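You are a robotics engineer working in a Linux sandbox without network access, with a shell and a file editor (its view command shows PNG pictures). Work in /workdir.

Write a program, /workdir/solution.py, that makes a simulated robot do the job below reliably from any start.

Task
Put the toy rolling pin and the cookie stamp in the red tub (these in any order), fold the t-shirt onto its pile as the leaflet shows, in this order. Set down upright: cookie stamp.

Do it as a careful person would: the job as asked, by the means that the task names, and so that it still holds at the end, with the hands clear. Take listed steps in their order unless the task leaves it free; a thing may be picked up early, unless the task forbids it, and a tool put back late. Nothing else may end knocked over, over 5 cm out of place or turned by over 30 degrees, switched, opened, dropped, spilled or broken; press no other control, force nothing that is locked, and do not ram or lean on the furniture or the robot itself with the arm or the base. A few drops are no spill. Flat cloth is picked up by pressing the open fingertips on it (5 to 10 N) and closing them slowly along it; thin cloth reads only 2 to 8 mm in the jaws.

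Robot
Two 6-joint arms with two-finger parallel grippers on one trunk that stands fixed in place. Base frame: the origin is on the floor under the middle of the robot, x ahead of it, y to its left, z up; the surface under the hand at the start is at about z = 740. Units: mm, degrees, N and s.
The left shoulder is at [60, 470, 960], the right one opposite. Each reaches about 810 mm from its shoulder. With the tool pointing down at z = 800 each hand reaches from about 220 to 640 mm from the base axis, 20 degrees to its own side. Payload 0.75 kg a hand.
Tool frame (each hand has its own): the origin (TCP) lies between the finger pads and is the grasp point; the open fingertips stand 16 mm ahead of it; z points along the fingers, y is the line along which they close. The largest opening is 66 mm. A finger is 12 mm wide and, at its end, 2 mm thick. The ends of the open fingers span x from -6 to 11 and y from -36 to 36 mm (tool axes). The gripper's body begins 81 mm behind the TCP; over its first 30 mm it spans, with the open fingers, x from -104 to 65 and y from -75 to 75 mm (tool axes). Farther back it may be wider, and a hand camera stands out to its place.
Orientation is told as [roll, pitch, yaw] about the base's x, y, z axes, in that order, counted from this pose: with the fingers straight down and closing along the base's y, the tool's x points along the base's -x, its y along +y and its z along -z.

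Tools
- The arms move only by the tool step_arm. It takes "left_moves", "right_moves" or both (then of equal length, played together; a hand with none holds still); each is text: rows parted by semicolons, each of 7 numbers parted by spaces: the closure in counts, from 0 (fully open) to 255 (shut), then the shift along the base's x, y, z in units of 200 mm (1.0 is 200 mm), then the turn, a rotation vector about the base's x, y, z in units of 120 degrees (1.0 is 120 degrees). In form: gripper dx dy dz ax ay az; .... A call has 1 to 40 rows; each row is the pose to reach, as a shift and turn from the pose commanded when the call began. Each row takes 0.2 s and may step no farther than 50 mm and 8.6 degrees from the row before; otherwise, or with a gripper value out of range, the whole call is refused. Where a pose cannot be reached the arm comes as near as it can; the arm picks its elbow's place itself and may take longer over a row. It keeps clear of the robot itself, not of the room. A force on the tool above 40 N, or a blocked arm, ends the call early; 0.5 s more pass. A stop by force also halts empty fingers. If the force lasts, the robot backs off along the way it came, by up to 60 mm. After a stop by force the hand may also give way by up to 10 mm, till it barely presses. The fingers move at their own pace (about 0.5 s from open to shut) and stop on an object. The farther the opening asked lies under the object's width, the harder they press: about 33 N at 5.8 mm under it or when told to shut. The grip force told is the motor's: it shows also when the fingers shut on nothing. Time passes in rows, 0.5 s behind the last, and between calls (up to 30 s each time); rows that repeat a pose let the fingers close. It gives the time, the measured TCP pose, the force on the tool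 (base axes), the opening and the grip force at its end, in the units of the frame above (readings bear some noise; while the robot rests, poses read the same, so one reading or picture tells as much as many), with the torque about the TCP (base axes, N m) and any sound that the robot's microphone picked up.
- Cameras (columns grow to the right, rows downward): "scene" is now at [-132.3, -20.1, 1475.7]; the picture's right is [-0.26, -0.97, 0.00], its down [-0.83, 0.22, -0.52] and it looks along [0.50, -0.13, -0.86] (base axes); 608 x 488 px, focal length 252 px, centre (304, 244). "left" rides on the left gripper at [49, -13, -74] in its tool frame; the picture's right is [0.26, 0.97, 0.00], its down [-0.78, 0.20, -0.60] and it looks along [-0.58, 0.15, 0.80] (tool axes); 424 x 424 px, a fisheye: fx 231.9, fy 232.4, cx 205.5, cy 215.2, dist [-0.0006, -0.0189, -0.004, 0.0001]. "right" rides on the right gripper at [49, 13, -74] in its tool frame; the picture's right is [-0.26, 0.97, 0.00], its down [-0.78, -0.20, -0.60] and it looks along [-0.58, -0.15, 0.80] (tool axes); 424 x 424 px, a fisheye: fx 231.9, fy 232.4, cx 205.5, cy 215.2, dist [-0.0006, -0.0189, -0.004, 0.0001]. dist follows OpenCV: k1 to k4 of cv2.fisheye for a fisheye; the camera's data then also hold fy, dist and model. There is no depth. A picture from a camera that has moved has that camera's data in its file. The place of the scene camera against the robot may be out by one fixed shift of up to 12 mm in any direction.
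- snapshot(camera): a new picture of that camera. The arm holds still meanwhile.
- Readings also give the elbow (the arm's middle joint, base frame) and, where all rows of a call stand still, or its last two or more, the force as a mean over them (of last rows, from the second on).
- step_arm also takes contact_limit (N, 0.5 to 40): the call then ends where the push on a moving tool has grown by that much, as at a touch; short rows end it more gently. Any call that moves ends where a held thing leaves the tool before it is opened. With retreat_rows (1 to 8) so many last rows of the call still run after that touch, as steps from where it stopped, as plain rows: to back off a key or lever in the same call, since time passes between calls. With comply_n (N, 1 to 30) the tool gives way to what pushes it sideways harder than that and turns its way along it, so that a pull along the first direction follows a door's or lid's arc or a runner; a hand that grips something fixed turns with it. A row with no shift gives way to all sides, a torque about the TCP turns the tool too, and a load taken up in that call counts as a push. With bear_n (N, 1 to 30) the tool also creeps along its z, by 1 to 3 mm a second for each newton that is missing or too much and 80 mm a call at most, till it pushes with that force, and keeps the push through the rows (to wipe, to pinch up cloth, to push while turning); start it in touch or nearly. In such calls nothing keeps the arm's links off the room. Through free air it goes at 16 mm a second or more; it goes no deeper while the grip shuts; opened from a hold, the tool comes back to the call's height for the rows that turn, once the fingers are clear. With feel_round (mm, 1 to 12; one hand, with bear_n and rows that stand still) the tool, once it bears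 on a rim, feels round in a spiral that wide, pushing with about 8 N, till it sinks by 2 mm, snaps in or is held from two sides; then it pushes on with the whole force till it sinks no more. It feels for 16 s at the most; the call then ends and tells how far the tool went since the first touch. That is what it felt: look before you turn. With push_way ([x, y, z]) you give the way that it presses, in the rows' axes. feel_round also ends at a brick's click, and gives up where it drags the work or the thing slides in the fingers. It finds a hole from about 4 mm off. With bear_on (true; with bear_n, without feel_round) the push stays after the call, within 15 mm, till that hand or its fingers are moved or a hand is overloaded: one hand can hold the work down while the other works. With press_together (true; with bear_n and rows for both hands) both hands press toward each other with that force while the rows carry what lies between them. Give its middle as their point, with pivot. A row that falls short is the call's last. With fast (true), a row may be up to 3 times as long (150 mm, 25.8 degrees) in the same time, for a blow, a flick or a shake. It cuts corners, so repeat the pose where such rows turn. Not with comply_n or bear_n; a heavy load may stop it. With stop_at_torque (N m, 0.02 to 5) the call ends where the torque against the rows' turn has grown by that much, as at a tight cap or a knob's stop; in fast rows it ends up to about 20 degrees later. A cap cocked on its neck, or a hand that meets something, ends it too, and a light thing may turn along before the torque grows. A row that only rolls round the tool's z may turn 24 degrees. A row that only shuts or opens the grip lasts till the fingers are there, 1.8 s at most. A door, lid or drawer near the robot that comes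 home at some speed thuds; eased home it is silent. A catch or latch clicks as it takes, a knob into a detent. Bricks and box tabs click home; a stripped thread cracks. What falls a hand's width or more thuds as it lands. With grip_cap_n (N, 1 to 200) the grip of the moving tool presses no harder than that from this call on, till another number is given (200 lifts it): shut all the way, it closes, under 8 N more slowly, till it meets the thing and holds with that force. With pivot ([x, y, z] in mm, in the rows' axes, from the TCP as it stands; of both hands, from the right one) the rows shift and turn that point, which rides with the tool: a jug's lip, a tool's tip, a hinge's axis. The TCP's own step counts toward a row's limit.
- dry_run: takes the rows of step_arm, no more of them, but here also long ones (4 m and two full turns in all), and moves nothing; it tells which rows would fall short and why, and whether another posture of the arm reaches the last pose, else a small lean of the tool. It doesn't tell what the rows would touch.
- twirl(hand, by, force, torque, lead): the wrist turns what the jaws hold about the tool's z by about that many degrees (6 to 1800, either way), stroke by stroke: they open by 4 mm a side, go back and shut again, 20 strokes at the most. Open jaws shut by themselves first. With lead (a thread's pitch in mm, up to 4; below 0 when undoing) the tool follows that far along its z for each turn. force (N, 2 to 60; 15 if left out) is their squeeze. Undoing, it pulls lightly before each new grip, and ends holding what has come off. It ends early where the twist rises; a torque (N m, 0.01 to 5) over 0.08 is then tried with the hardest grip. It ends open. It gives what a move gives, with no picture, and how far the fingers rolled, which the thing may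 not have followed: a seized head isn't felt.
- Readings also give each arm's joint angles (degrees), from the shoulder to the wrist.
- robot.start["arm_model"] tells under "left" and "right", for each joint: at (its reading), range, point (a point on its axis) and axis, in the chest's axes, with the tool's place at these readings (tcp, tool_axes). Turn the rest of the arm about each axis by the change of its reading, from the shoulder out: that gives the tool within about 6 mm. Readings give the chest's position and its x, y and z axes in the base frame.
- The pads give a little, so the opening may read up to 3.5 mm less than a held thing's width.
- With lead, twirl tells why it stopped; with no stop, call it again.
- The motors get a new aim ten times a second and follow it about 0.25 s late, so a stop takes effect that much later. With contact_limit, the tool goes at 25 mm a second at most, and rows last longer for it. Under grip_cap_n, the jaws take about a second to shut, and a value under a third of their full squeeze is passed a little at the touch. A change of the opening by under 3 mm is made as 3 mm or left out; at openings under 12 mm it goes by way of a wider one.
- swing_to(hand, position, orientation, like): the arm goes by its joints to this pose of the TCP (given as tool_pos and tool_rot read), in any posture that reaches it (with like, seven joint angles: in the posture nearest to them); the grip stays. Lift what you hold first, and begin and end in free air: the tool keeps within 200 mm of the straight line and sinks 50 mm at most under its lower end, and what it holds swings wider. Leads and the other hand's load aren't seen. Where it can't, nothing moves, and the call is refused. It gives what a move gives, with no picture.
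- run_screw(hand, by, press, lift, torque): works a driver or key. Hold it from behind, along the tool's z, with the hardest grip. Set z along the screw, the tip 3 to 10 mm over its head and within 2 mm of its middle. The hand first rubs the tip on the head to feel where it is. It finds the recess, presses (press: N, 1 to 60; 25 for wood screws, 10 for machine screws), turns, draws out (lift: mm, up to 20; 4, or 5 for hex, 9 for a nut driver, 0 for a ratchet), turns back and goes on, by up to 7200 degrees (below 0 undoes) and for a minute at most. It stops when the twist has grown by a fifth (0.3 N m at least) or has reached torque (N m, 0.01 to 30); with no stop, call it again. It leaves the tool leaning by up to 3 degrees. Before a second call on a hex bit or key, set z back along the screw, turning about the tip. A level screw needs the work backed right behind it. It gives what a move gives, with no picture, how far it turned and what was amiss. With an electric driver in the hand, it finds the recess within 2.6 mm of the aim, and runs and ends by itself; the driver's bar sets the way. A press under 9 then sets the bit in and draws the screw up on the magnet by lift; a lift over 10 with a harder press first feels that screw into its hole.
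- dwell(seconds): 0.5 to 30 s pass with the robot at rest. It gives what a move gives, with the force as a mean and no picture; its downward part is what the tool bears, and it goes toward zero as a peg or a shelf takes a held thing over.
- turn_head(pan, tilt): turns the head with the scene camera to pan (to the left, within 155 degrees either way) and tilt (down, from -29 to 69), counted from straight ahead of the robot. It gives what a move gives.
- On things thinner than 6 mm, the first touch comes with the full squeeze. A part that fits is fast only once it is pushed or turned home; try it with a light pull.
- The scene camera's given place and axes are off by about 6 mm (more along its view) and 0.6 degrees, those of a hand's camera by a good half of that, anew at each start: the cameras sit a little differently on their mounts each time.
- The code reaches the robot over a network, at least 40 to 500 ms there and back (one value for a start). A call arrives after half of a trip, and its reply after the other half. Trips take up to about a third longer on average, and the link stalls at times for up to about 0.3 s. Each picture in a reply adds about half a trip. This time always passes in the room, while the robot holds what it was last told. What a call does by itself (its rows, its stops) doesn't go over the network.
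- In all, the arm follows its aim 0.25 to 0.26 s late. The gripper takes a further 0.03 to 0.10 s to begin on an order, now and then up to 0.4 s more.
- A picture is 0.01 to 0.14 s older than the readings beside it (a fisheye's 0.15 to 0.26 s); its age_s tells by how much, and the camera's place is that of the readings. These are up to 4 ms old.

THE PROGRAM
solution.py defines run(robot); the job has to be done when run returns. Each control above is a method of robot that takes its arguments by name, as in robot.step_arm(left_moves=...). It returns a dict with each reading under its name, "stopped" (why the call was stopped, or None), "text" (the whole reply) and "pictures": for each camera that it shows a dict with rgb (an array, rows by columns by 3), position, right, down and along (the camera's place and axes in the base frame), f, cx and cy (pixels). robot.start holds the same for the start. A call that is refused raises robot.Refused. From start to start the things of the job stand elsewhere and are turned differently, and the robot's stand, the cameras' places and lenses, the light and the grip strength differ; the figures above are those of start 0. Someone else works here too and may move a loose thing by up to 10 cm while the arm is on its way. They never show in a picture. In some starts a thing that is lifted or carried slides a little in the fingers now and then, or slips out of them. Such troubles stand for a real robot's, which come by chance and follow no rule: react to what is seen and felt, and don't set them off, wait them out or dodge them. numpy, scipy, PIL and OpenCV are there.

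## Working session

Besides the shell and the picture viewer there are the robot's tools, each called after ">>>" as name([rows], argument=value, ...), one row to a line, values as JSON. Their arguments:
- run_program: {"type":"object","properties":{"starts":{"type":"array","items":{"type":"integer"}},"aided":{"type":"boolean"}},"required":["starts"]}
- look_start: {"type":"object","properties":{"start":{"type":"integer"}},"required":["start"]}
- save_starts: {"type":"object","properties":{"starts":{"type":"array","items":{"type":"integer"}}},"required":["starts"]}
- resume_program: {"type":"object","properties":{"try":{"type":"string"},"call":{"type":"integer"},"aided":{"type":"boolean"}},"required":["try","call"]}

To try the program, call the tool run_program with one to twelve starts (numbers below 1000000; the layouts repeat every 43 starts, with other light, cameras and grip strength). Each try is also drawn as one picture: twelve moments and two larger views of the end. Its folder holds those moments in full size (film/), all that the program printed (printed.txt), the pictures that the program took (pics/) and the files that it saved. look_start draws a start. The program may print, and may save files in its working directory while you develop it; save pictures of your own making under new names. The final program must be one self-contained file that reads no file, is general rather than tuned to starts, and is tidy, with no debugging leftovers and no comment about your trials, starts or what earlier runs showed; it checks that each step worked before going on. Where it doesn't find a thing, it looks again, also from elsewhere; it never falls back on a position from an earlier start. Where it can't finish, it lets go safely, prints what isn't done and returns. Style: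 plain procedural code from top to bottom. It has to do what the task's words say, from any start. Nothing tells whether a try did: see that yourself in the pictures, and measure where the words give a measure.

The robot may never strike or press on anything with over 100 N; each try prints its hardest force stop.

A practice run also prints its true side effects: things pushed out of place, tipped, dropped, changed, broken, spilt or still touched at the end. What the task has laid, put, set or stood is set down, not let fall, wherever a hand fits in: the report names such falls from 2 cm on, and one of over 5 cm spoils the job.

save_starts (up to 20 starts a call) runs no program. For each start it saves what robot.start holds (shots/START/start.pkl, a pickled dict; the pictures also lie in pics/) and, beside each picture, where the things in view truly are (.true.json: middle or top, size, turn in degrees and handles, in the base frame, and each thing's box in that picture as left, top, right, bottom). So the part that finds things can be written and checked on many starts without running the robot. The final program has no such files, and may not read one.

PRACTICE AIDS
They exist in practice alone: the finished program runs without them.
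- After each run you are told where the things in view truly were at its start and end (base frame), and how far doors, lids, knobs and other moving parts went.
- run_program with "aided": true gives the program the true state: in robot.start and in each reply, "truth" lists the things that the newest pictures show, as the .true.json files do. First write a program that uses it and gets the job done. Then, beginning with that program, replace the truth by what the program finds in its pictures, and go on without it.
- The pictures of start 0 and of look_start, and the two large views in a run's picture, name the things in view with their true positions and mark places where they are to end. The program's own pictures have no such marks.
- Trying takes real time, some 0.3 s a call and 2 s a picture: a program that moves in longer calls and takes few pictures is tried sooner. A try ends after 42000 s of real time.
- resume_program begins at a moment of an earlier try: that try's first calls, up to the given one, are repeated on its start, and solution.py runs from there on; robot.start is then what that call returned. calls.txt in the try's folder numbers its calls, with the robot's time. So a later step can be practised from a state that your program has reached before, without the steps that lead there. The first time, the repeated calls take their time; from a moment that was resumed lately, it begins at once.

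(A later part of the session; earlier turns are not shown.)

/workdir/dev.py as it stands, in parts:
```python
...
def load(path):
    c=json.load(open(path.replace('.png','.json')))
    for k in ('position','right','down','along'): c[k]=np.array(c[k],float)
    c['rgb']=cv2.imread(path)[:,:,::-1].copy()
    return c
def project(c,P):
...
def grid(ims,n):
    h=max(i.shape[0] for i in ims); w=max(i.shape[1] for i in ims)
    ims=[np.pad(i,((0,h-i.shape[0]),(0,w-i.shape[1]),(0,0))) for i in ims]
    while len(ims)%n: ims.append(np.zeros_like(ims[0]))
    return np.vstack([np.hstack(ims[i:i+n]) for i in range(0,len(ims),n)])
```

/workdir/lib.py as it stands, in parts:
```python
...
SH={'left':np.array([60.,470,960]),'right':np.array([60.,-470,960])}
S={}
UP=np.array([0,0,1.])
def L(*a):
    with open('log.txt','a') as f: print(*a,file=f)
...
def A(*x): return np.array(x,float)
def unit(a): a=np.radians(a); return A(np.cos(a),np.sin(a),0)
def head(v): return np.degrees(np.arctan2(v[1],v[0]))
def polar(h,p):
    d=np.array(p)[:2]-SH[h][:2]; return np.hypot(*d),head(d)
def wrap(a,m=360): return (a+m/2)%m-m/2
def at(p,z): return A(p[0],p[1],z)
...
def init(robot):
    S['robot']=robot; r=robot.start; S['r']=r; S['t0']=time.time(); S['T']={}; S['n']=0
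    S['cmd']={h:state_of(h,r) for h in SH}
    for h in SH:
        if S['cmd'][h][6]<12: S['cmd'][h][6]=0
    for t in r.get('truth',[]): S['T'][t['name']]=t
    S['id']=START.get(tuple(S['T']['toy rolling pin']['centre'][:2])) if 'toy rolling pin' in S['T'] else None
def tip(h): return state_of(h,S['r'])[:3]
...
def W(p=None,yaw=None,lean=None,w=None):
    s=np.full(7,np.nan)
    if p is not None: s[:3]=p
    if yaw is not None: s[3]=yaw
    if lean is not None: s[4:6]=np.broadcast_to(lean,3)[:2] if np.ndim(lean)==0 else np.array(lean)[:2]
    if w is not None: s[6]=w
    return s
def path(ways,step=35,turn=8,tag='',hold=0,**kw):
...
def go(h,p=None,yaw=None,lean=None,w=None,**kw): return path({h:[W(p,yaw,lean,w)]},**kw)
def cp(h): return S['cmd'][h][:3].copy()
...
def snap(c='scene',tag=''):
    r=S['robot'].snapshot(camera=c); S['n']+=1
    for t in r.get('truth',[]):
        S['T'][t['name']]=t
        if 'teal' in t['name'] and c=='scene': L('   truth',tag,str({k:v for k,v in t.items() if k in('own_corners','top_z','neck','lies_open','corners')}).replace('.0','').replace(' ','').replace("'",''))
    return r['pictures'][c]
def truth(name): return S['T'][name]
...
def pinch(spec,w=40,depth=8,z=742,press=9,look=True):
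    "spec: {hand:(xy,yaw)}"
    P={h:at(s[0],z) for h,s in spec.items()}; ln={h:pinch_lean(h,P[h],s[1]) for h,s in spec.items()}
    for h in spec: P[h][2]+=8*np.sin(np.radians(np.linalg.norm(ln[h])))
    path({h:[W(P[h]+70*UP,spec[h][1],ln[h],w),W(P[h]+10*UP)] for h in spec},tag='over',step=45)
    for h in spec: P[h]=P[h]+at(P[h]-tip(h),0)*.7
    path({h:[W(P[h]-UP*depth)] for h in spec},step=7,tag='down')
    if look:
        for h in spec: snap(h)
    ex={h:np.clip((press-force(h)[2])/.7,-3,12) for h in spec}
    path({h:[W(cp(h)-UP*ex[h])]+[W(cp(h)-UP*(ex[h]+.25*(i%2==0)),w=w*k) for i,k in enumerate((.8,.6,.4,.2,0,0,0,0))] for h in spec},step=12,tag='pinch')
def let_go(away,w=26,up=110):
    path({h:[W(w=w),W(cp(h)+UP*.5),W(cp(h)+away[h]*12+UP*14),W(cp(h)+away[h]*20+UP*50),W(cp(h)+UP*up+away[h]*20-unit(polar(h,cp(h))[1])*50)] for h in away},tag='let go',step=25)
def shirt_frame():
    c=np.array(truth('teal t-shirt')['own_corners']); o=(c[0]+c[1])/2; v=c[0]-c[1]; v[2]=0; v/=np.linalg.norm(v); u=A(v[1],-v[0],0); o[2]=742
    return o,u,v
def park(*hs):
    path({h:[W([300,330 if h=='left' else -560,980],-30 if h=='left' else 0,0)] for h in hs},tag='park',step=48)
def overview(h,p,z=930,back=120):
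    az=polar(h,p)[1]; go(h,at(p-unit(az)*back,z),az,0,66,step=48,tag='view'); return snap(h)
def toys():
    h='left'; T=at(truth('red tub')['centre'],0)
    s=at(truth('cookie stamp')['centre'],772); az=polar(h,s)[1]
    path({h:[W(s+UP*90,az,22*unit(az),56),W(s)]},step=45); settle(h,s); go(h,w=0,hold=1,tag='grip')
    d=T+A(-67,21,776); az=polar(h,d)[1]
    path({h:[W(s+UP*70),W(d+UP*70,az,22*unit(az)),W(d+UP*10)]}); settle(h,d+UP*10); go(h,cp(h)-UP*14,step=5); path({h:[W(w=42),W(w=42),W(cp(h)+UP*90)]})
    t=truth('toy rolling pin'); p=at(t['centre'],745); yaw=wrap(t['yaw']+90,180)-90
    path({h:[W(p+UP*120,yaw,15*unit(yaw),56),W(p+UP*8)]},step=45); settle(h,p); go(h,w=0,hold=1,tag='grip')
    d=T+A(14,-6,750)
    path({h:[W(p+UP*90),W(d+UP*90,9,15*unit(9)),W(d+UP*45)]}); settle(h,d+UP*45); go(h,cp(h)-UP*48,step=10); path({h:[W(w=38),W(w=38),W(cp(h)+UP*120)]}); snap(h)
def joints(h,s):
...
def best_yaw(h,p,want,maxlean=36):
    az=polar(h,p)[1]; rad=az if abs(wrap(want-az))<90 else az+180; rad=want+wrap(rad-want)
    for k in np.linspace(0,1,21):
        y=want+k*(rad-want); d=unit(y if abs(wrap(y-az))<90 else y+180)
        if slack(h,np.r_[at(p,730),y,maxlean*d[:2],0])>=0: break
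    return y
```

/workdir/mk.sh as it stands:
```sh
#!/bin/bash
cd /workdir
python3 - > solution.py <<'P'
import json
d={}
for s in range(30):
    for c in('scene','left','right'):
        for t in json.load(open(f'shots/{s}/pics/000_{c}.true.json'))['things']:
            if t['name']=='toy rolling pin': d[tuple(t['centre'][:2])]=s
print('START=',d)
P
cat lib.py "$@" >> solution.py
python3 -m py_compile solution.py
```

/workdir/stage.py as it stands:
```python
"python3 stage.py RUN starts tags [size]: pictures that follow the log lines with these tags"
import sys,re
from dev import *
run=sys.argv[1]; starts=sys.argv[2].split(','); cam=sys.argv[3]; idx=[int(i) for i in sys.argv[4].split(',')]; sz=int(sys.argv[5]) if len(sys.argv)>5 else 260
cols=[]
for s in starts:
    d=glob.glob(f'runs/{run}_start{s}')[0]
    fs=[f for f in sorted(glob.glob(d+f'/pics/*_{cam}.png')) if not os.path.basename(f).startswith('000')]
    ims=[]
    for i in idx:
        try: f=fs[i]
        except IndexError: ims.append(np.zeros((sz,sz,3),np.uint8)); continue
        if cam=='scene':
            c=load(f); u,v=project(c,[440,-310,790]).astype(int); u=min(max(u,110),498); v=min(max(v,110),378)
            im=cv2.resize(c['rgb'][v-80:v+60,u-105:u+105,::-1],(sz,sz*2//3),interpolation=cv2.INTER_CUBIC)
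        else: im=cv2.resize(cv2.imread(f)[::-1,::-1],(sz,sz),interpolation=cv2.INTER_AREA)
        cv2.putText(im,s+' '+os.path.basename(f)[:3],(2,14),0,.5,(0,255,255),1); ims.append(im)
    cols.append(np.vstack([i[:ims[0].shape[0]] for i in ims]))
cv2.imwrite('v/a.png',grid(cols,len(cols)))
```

View /workdir/v/a.png

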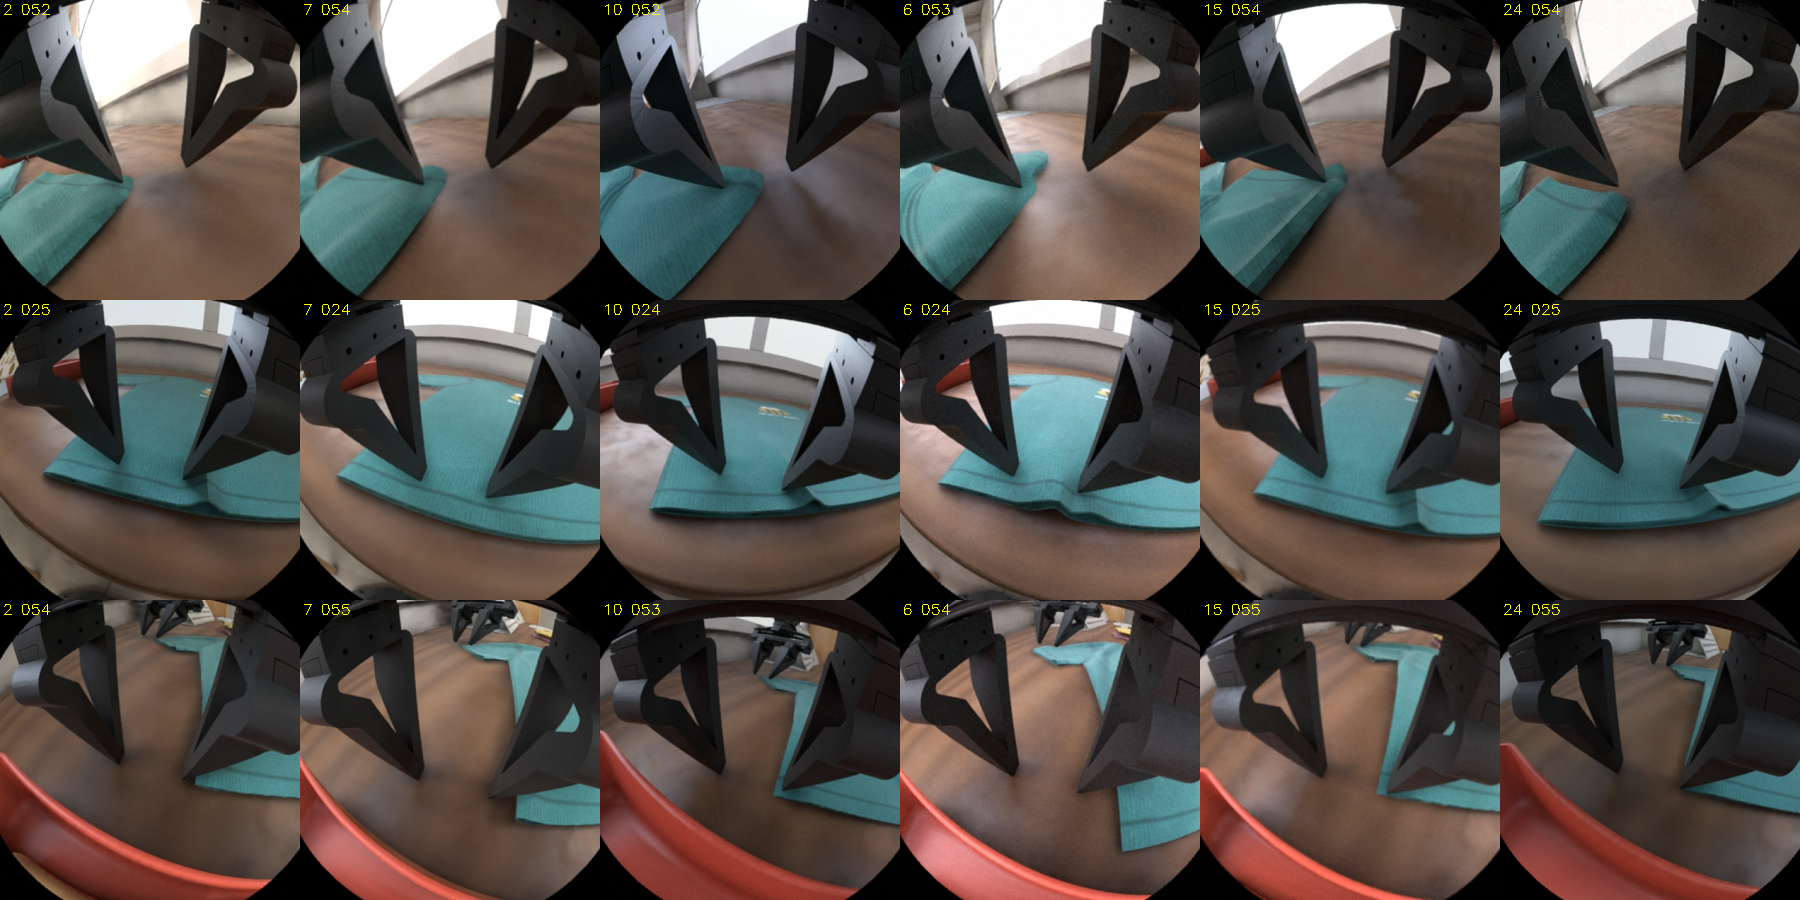

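```bash
cd /workdir && python3 - <<'E'
from dev import *
ims=[]
for f,box in (('runs/008_start15/pics/002_left.png',None),('runs/008_start15/pics/005_left.png',None)):
    im=cv2.imread(f)[::-1,::-1][70:270,120:320]; ims.append(cv2.resize(cv2.convertScaleAbs(im,alpha=1.7),(600,600),interpolation=cv2.INTER_CUBIC))
for f in ('runs/008_start10/pics/026_scene.png','runs/008_start6/pics/027_scene.png'):
    c=load(f); u,v=project(c,[400,-120,860]).astype(int)
    ims.append(cv2.resize(cv2.convertScaleAbs(cv2.imread(f)[v-90:v+60,u-75:u+75],alpha=1.7),(600,600),interpolation=cv2.INTER_CUBIC))
cv2.imwrite('v/a.png',grid(ims,2))
E
```

```text
(no output)
```

View /workdir/v/a.png

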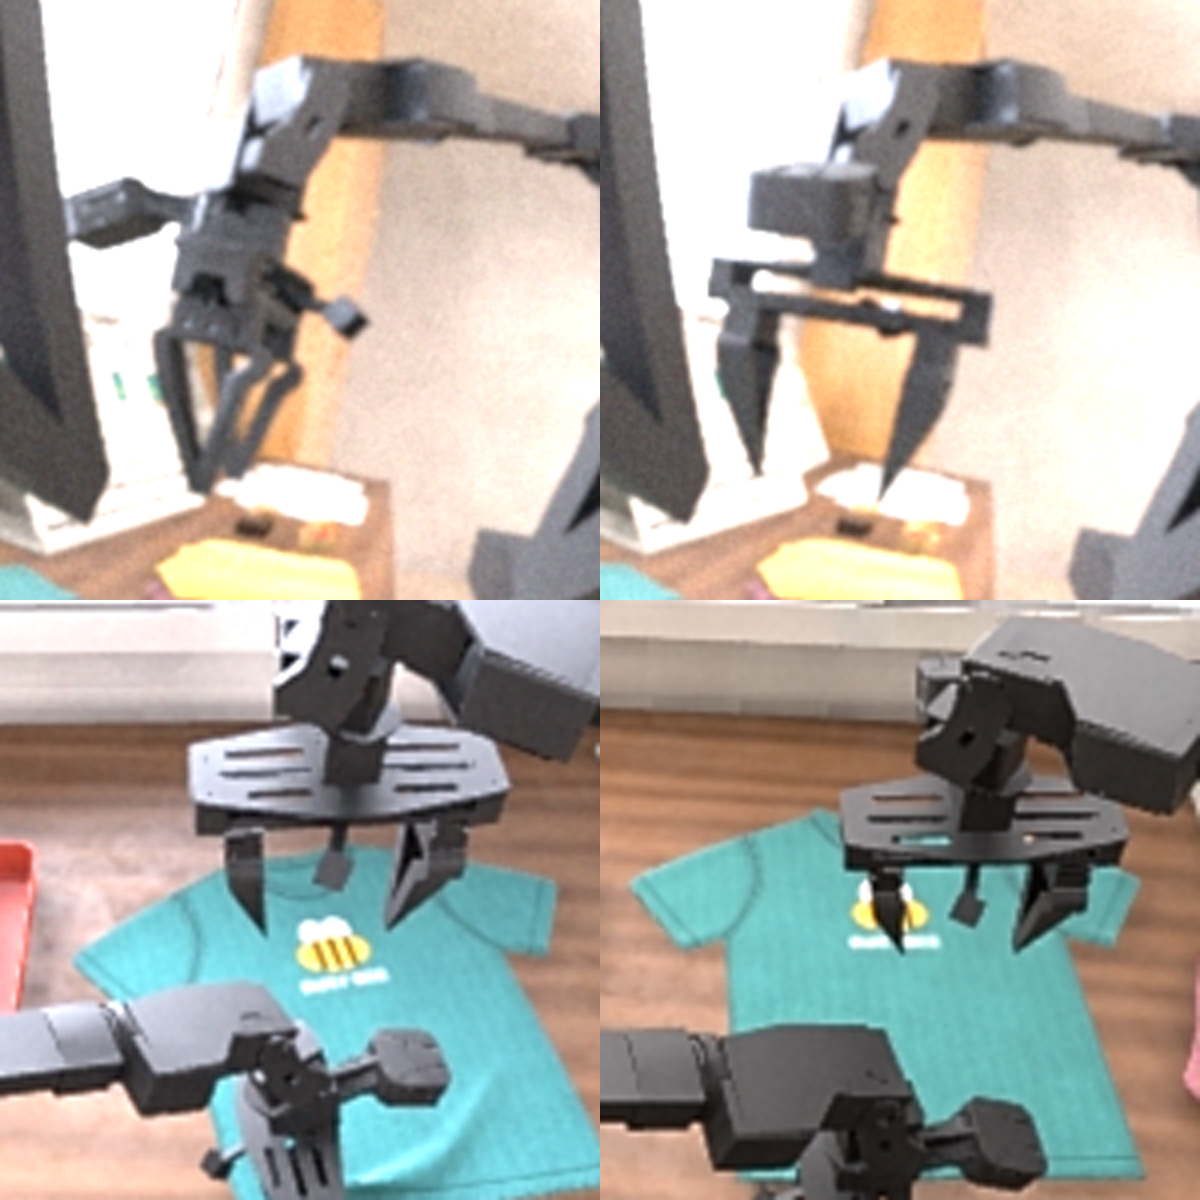

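```bash
cd /workdir && python3 stage.py 009 10,15 right 4,5 424; cp v/a.png v/b.png; python3 stage.py 009 15 right 7,8 424; cp v/a.png v/c.png;  python3 stage.py 009 15 right 11,12 424; python3 -c "
import cv2,numpy as np
cv2.imwrite('v/a.png',np.hstack([cv2.imread('v/b.png'),cv2.imread('v/c.png'),cv2.imread('v/a.png')]))"; grep -E "fold2|let go" runs/009_start{10,15}/log.txt | cut -c10-150
```

```text
start10/log.txt:#34  70.7 [884] let go l cmd [266,40,864,-88,25,4] err [2,1,-11] F [3,-8,-2] w 26.0 g 0 q [74,30,0,88,-27,64,-2] 
start10/log.txt:#34  70.7 [884] let go r cmd [299,-329,864,-76,12,2] err [-1,-2,1] F [6,2,-2] w 26.0 g 0 q [35,-11,0,140,-10,40,118] 
start10/log.txt:#45  92.2 [1073] fold2 r cmd [416,-247,758,75,20,3] err [-5,-6,-5] F [4,2,-3] w 2.0 g 21 q [36,26,0,120,-22,20,-20] 
start10/log.txt:#45  92.2 [1073] fold2 l cmd [406,29,752,-90,20,3] err [1,6,-8] F [8,-8,3] w 0.0 g 19 q [58,52,0,69,-21,56,-21] 
start10/log.txt:#48  95.2 [1118] let go l cmd [355,65,862,-90,20,3] err [1,1,-14] F [6,-8,-2] w 26.0 g 0 q [61,32,0,84,-20,61,-20] 
start10/log.txt:#48  95.2 [1118] let go r cmd [354,-277,868,75,20,3] err [0,-1,-3] F [5,4,-2] w 26.0 g 0 q [38,0,0,130,-14,36,-27] 
start10/log.txt:#63 117.8 [1143] let go l cmd [345,37,938,32,6,7] err [6,-3,-8] F [8,-12,2] w 26.0 g 0 q [60,39,0,53,-9,92,92] 
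start10/log.txt:#63 117.8 [1143] let go r cmd [452,-100,937,14,3,7] err [-1,13,-15] F [8,8,0] w 26.0 g 0 q [43,36,0,60,4,78,29] 
start10/log.txt:#83 155.6 [1680] let go r cmd [322,-590,925,-89,0,0] err [-5,11,8] F [-5,2,-1] w 41.5 g 0 q [-22,-12,0,125,0,65,67] 
start15/log.txt:#34  69.2 [768] let go l cmd [264,89,864,-63,25,4] err [1,2,-8] F [2,-6,-2] w 26.1 g 0 q [73,21,0,102,-29,58,26] 
start15/log.txt:#34  69.2 [768] let go r cmd [303,-288,864,-77,12,2] err [1,-1,1] F [5,4,-2] w 25.9 g 0 q [42,-5,0,134,-12,42,128] 
start15/log.txt:#45  92.4 [994] fold2 r cmd [416,-197,758,100,20,3] err [-4,-5,-7] F [5,4,-3] w 0.9 g 32 q [42,30,0,112,-21,26,-40] 
start15/log.txt:#45  92.4 [994] fold2 l cmd [406,79,752,-90,20,3] err [0,9,-9] F [6,-5,-1] w 0.0 g 26 q [55,44,0,84,-23,47,-20] 
start15/log.txt:#48  95.8 [1053] let go l cmd [353,113,862,-90,20,3] err [0,2,-10] F [4,-7,-2] w 25.9 g 0 q [58,24,0,97,-21,56,-20] 
start15/log.txt:#48  95.8 [1053] let go r cmd [357,-231,868,100,20,3] err [1,-1,-3] F [5,4,-2] w 25.9 g 0 q [44,5,0,122,-16,39,-45] 
start15/log.txt:#62 122.2 [1367] let go r cmd [408,-315,880,8,-5,35] err [-1,1,-4] F [7,1,-3] w 25.7 g 0 q [5,15,0,113,41,63,-26] 
start15/log.txt:#82 164.8 [2179] let go r cmd [307,-444,925,-89,0,0] err [-4,0,5] F [-5,0,-1] w 41.8 g 0 q [7,-18,0,131,-1,66,96] 
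```

View /workdir/v/a.png

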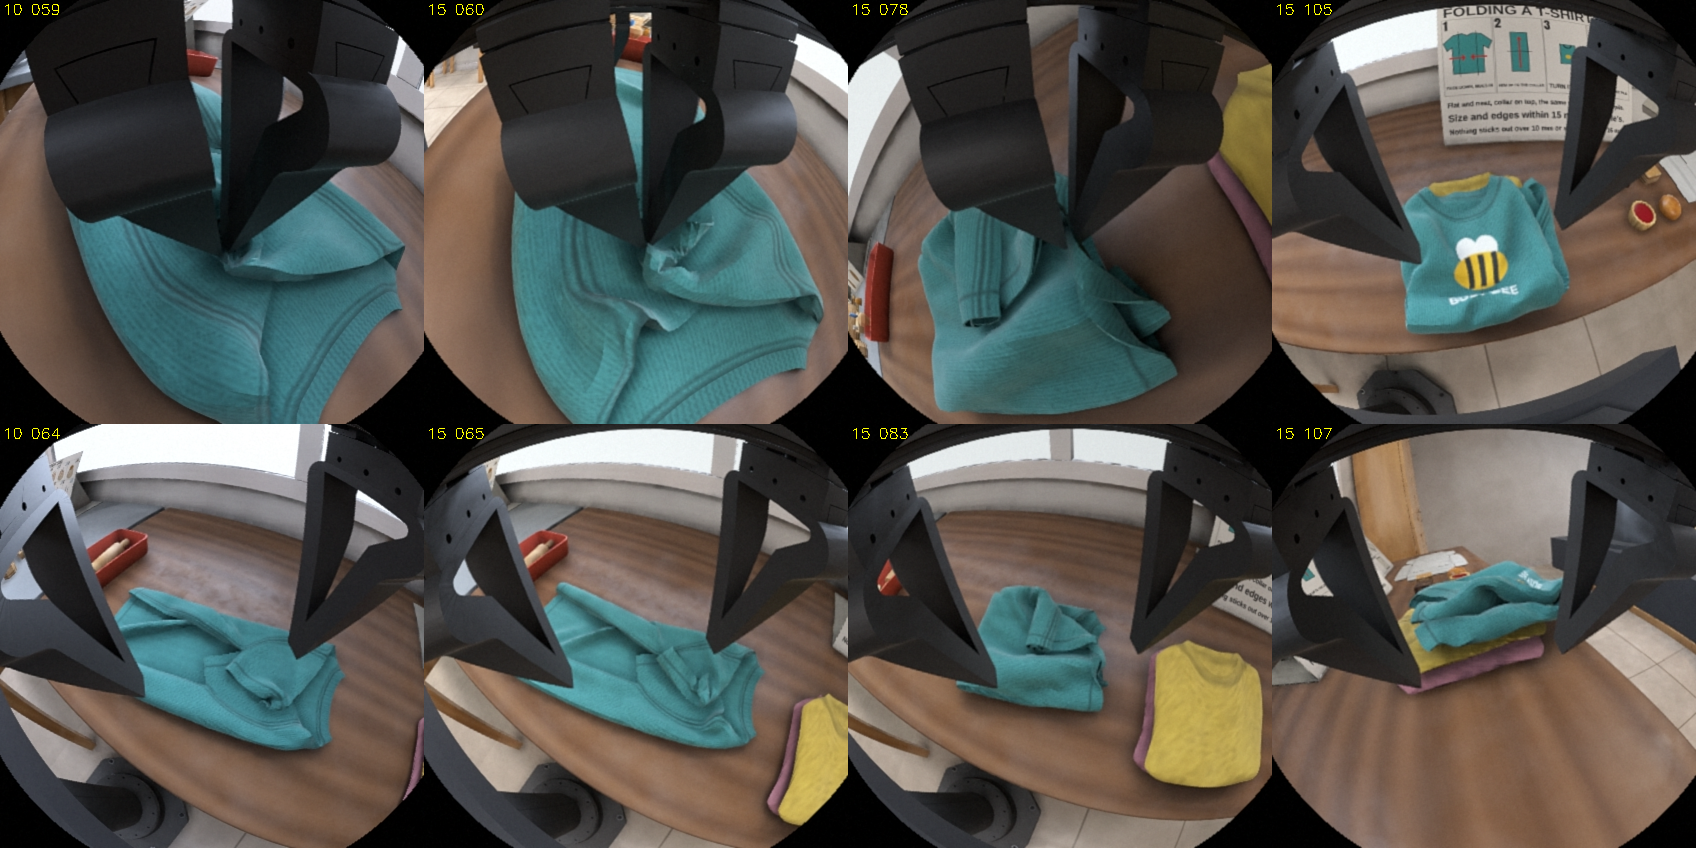

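```bash
cd /workdir && python3 - <<'E'
s=open('lib.py').read()
s=s.replace("""[W(cp(h)-UP*(ex[h]+.25*(i%2==0)),w=w*k) for i,k in enumerate((.8,.6,.4,.2,0,0,0,0))]""","""[W(cp(h)-UP*(ex[h]+z),w=w*k) for z,k in((.6,.75),(0,.5),(.6,.25),(0,0),(-1.2,0),(-2.4,0),(-3.6,0))]""")
s=s.replace("""    d=T+A(14,-6,750)
""","""    d=T+A(14,-10,750)
""").replace("d=T+A(-67,21,776)","d=T+A(-67,15,776)")
s=s.replace("    s=at(truth('cookie stamp')['centre'],772); az=polar(h,s)[1]","    s=at(truth('cookie stamp')['centre'],772); az=polar(h,s)[1]").replace("W(d+UP*70,az,22*unit(az))","W(d+UP*70,az,12*unit(az))").replace("W(s+UP*90,az,22*unit(az),56)","W(s+UP*90,az,12*unit(az),56)")
open('lib.py','w').write(s)
E
cat > e6.py <<'E'
def fake(): return type(S['robot']).__name__=='Fake'
def corners():
    t=truth('teal t-shirt'); return np.array(t['own_corners']),np.array(t['neck'])
def look(p,tag=''):
    overview('right',p); park('right'); snap(tag=tag)
def first(T):
    o,u,v=shirt_frame(); a0=head(u); UH=max(22,287-(o+82*v)[0]) if T[1]<200 else 22
    hp=o+UH*u+82*v; yl=best_yaw('left',hp,a0)
    if hp[0]<300 and polar('left',hp)[0]>595: yl=-45
    pinch({'left':(hp,yl)},look=False)
    sp=o+340*u+86*v
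    pull=np.clip((polar('right',sp)[0]-650)*1.4,0,max(hp[0]-275,0))
    path({'left':[W(hp-u*pull+UP*22)]},step=20,tag='pull'); snap()
    c,nk=corners()
    a1=head(c[3]-c[2])-90; u=unit(a1); v=unit(a1+90); sp=at(nk-48*u+86*v,742)
    yr=best_yaw('right',sp,a1+5,36)
    pinch({'right':(sp,yr)},look=False)
    l0=tip('left'); D=np.linalg.norm((sp-l0)[:2])+2; L('D',D); a1=head(sp-l0)
    th=-89; U=unit(th); Wd=unit(th+90)
    Hc=A(max(312,T[0]-222)+92,T[1]-112,742)
    def pose(c,a,z,ln=0):
        m=at(c,742+z)
        return {'left':W(m-D/2*unit(a),yl+(a-a0),ln*unit(a+90)),'right':W(m+D/2*unit(a),yr+(a-a1),ln*unit(a+90)*.5)}
    def run_(Ls,tag,step=30):
        Wp=[pose(*l) for l in Ls]; path({h:[w[h] for w in Wp] for h in SH},step=step,tag=tag)
    m0=(l0+sp)/2; M=Hc+U*(UH+D/2); s0=M+Wd*240
    run_([(m0,a1,40),(m0-30*v,a1,160),(m0-50*v,a1-15,270),(m0-50*v,a1-30,345),((m0-50*v+s0)/2,(a1-30+th)/2,350),(s0,th,340)],'lift')
    run_([(M+Wd*225,th,305),(M+Wd*165,th,270,10),(M+Wd*80,th,212,20),(M-Wd*10,th,125,20),(M-Wd*70,th,52,20),(M-Wd*92,th,14,20)],'lay')
    let_go({h:-Wd for h in SH}); park('left')
    look(M,'first')
    if fake():
        P=lambda u_,v_:(Hc+U*u_-Wd*v_).tolist(); T_=truth('teal t-shirt')
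        T_['own_corners']=[P(0,50),P(0,-108),P(307,-188),P(307,-10)]; T_['neck']=P(385,25); T_['corners']=[P(190,112),P(190,-60),P(390,0),P(0,112)]
        S['T'].setdefault('folded yellow t-shirt',{'centre':T+A(-80,-690,0),'yaw':-95}); S['robot'].start['truth']=[]; S['P']=P
    return M
def second(M,V):
    c,nk=corners(); hr=c[1]; tp=c[2]; ang=head(tp-hr)-14.6; U=unit(ang); Wd=unit(ang+90); L('axis',ang)
    ax=unit(ang+90+28); cuff=unit(ang+90+28+90); ph=(28,10)[V%2]
    a={'right':at(tp-24*ax+18*cuff,742),'left':at(hr+20*U-22*Wd,742)}
    yaw={'left':best_yaw('left',a['left'],ang,25),'right':best_yaw('right',a['right'],ang+180+ph,25)}
    pinch({h:(a[h],yaw[h]) for h in a},w=36)
    d={'right':(a['right']-hr)@Wd+150-88-14,'left':(a['left']-hr)@Wd+150-84-10}; L('d',d)
    end={'left':yaw['left'],'right':2*(ang+180)-yaw['right']}
    path({h:[W(at(a[h]-Wd*d[h]*t,746+d[h]*zz+(6 if t>1.8 else 0)),yaw[h]+(end[h]-yaw[h])*t/2,max(t-1,0)*25*Wd) for t,zz in((.12,.25),(.5,.75),(1,.95),(1.5,.7),(2.0,.12))] for h in a},step=20,tag='fold2'); snap('right')
    let_go({h:-Wd for h in SH}); park('left')
    look(M,'second')
    if fake(): truth('teal t-shirt')['own_corners'][1]=S['P'](0,0)
def hem(V):
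    c,nk=corners(); k=np.array(truth('teal t-shirt')['corners']); h='right'
    hm=(c[0]+c[1])/2; ang=head(nk-hm); U=unit(ang); Wd=unit(ang+90)
    kk=k[np.argsort(k@U)[:2]]
    if not fake() and np.linalg.norm(kk[0]-kk[1])>120: hm=kk.mean(0); ang=head(nk-hm); U=unit(ang); Wd=unit(ang+90)
    a=at(hm+U*24,742); y=best_yaw(h,a,ang+90,36); pinch({h:(a,y)},w=40,z=743)
    D=(np.linalg.norm((nk-a)[:2])-48)/2
    path({h:[W(at(a+U*D*t,748+D*zz),y+(ang+90-y)*min(t,1),0) for t,zz in((.1,.2),(.5,.7),(1,.95))]},step=22,tag='hem'); snap()
    path({h:[W(at(a+U*D*t,748+D*zz),lean=-U*l) for t,zz,l in((1.5,.68,20),(2,.16,35))]},step=22,tag='hem')
    let_go({h:U}); look(a+U*(D+100),'hem')
    return U,ang
def pile():
    t=truth('folded yellow t-shirt'); return at(t['centre'],781),t['yaw']+90
def onto_pile(U,ang,V):
    h='right'; c,nk=corners(); k=np.array(truth('teal t-shirt')['corners']); kk=k[np.argsort(k@U)[:2]]; ext=((kk-nk)@U).mean(); L('ext',ext)
    w,ins=((60,14),(48,6))[V%2]
    a=at(kk.mean(0)+U*ins,742); y=best_yaw(h,a,ang+90); Ln=-ext+15-20
    P,pa=pile(); U=unit(pa); y2=y+wrap(pa-ang-180)
    pinch({h:(a,y)},w=w,z=745)
    path({h:[W(at(a,790)),W(at(a+unit(ang)*40,890)),W(at(a+unit(ang)*80,975))]},step=28,tag='up')
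    e=P-U*74
    path({h:[W(at(e+U*(Ln+25),781+Ln+35),y2,0)]},step=34,tag='carry'); snap()
    path({h:[W(at(e+U*(Ln+10),781+Ln)),W(at(e+U*Ln*.5,781+Ln*.6)),W(at(e+U*25,781+42),lean=8*U),W(at(e,793),lean=12*U)]},step=22,tag='lay'); snap(h)
    path({h:[W(w=30),W(cp(h)+UP*.5),W(cp(h)-U*8+UP*14),W(cp(h)-U*12+UP*50),W(cp(h)+UP*130,lean=0)]},tag='let go',step=25)
    def inspect(tag):
        overview(h,P,930,110); snap(tag=tag); L('   z',truth('teal t-shirt')['centre'],'pile',P,pa)
        go(h,at(P+A(0,210,0),900),-90,(0,-25),66,step=48,tag='side'); go(h,at(P+A(0,190,0),800)); snap(h); go(h,cp(h)+UP*130,step=48)
    inspect('end')
    Wd=unit(pa+90)
    for s in(-45,45):
        q=P-U*62+Wd*s
        path({h:[W(at(q,880),pa,0,50),W(at(q,830))]},step=48); path({h:[W(at(q,784)),W(at(q,840)),W(at(q,880))]},step=15,tag='pat')
    inspect('end pat')
    park(h); snap(tag='end')
def run(robot):
    init(robot); T=at(truth('red tub')['centre'],742); V=S['id']; L(os.getcwd())
    park('right'); snap()
    if V==16 and not fake():
        for yw in(0,-45,-90,180):
            go('left',[330,0,790],yw if yw<180 else -170,0,40,step=48)
            r=robot.dry_run(left_moves=';'.join(f'0 {-i*.025} 0 -0.225 0 0 0' for i in range(4,22))); L('dry',yw,r['text'][:300])
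        park('left')
    toys()
    M=first(T); second(M,V); U,ang=hem(V); onto_pile(U,ang,V//2)
import os
E
./mk.sh e6.py && N=8 python3 fake.py 0 3 9 16 21 15
```

```text
#83 141.4 [1]  r cmd [425,-390
     ! wrist pinch right [31, 68, 0, 10, 0, 559] [679, -92, 727, 31, 43, 26, 40]
#83 145.4 [1]  r cmd [475,-340
#83 146.4 [1]  r cmd [375,-240
#83 143.2 [1]  r cmd [375,-340
#83 142.8 [1]  r cmd [475,-390
#83 145.2 [1]  r cmd [399,-252
0
3
9
16
21
15
```

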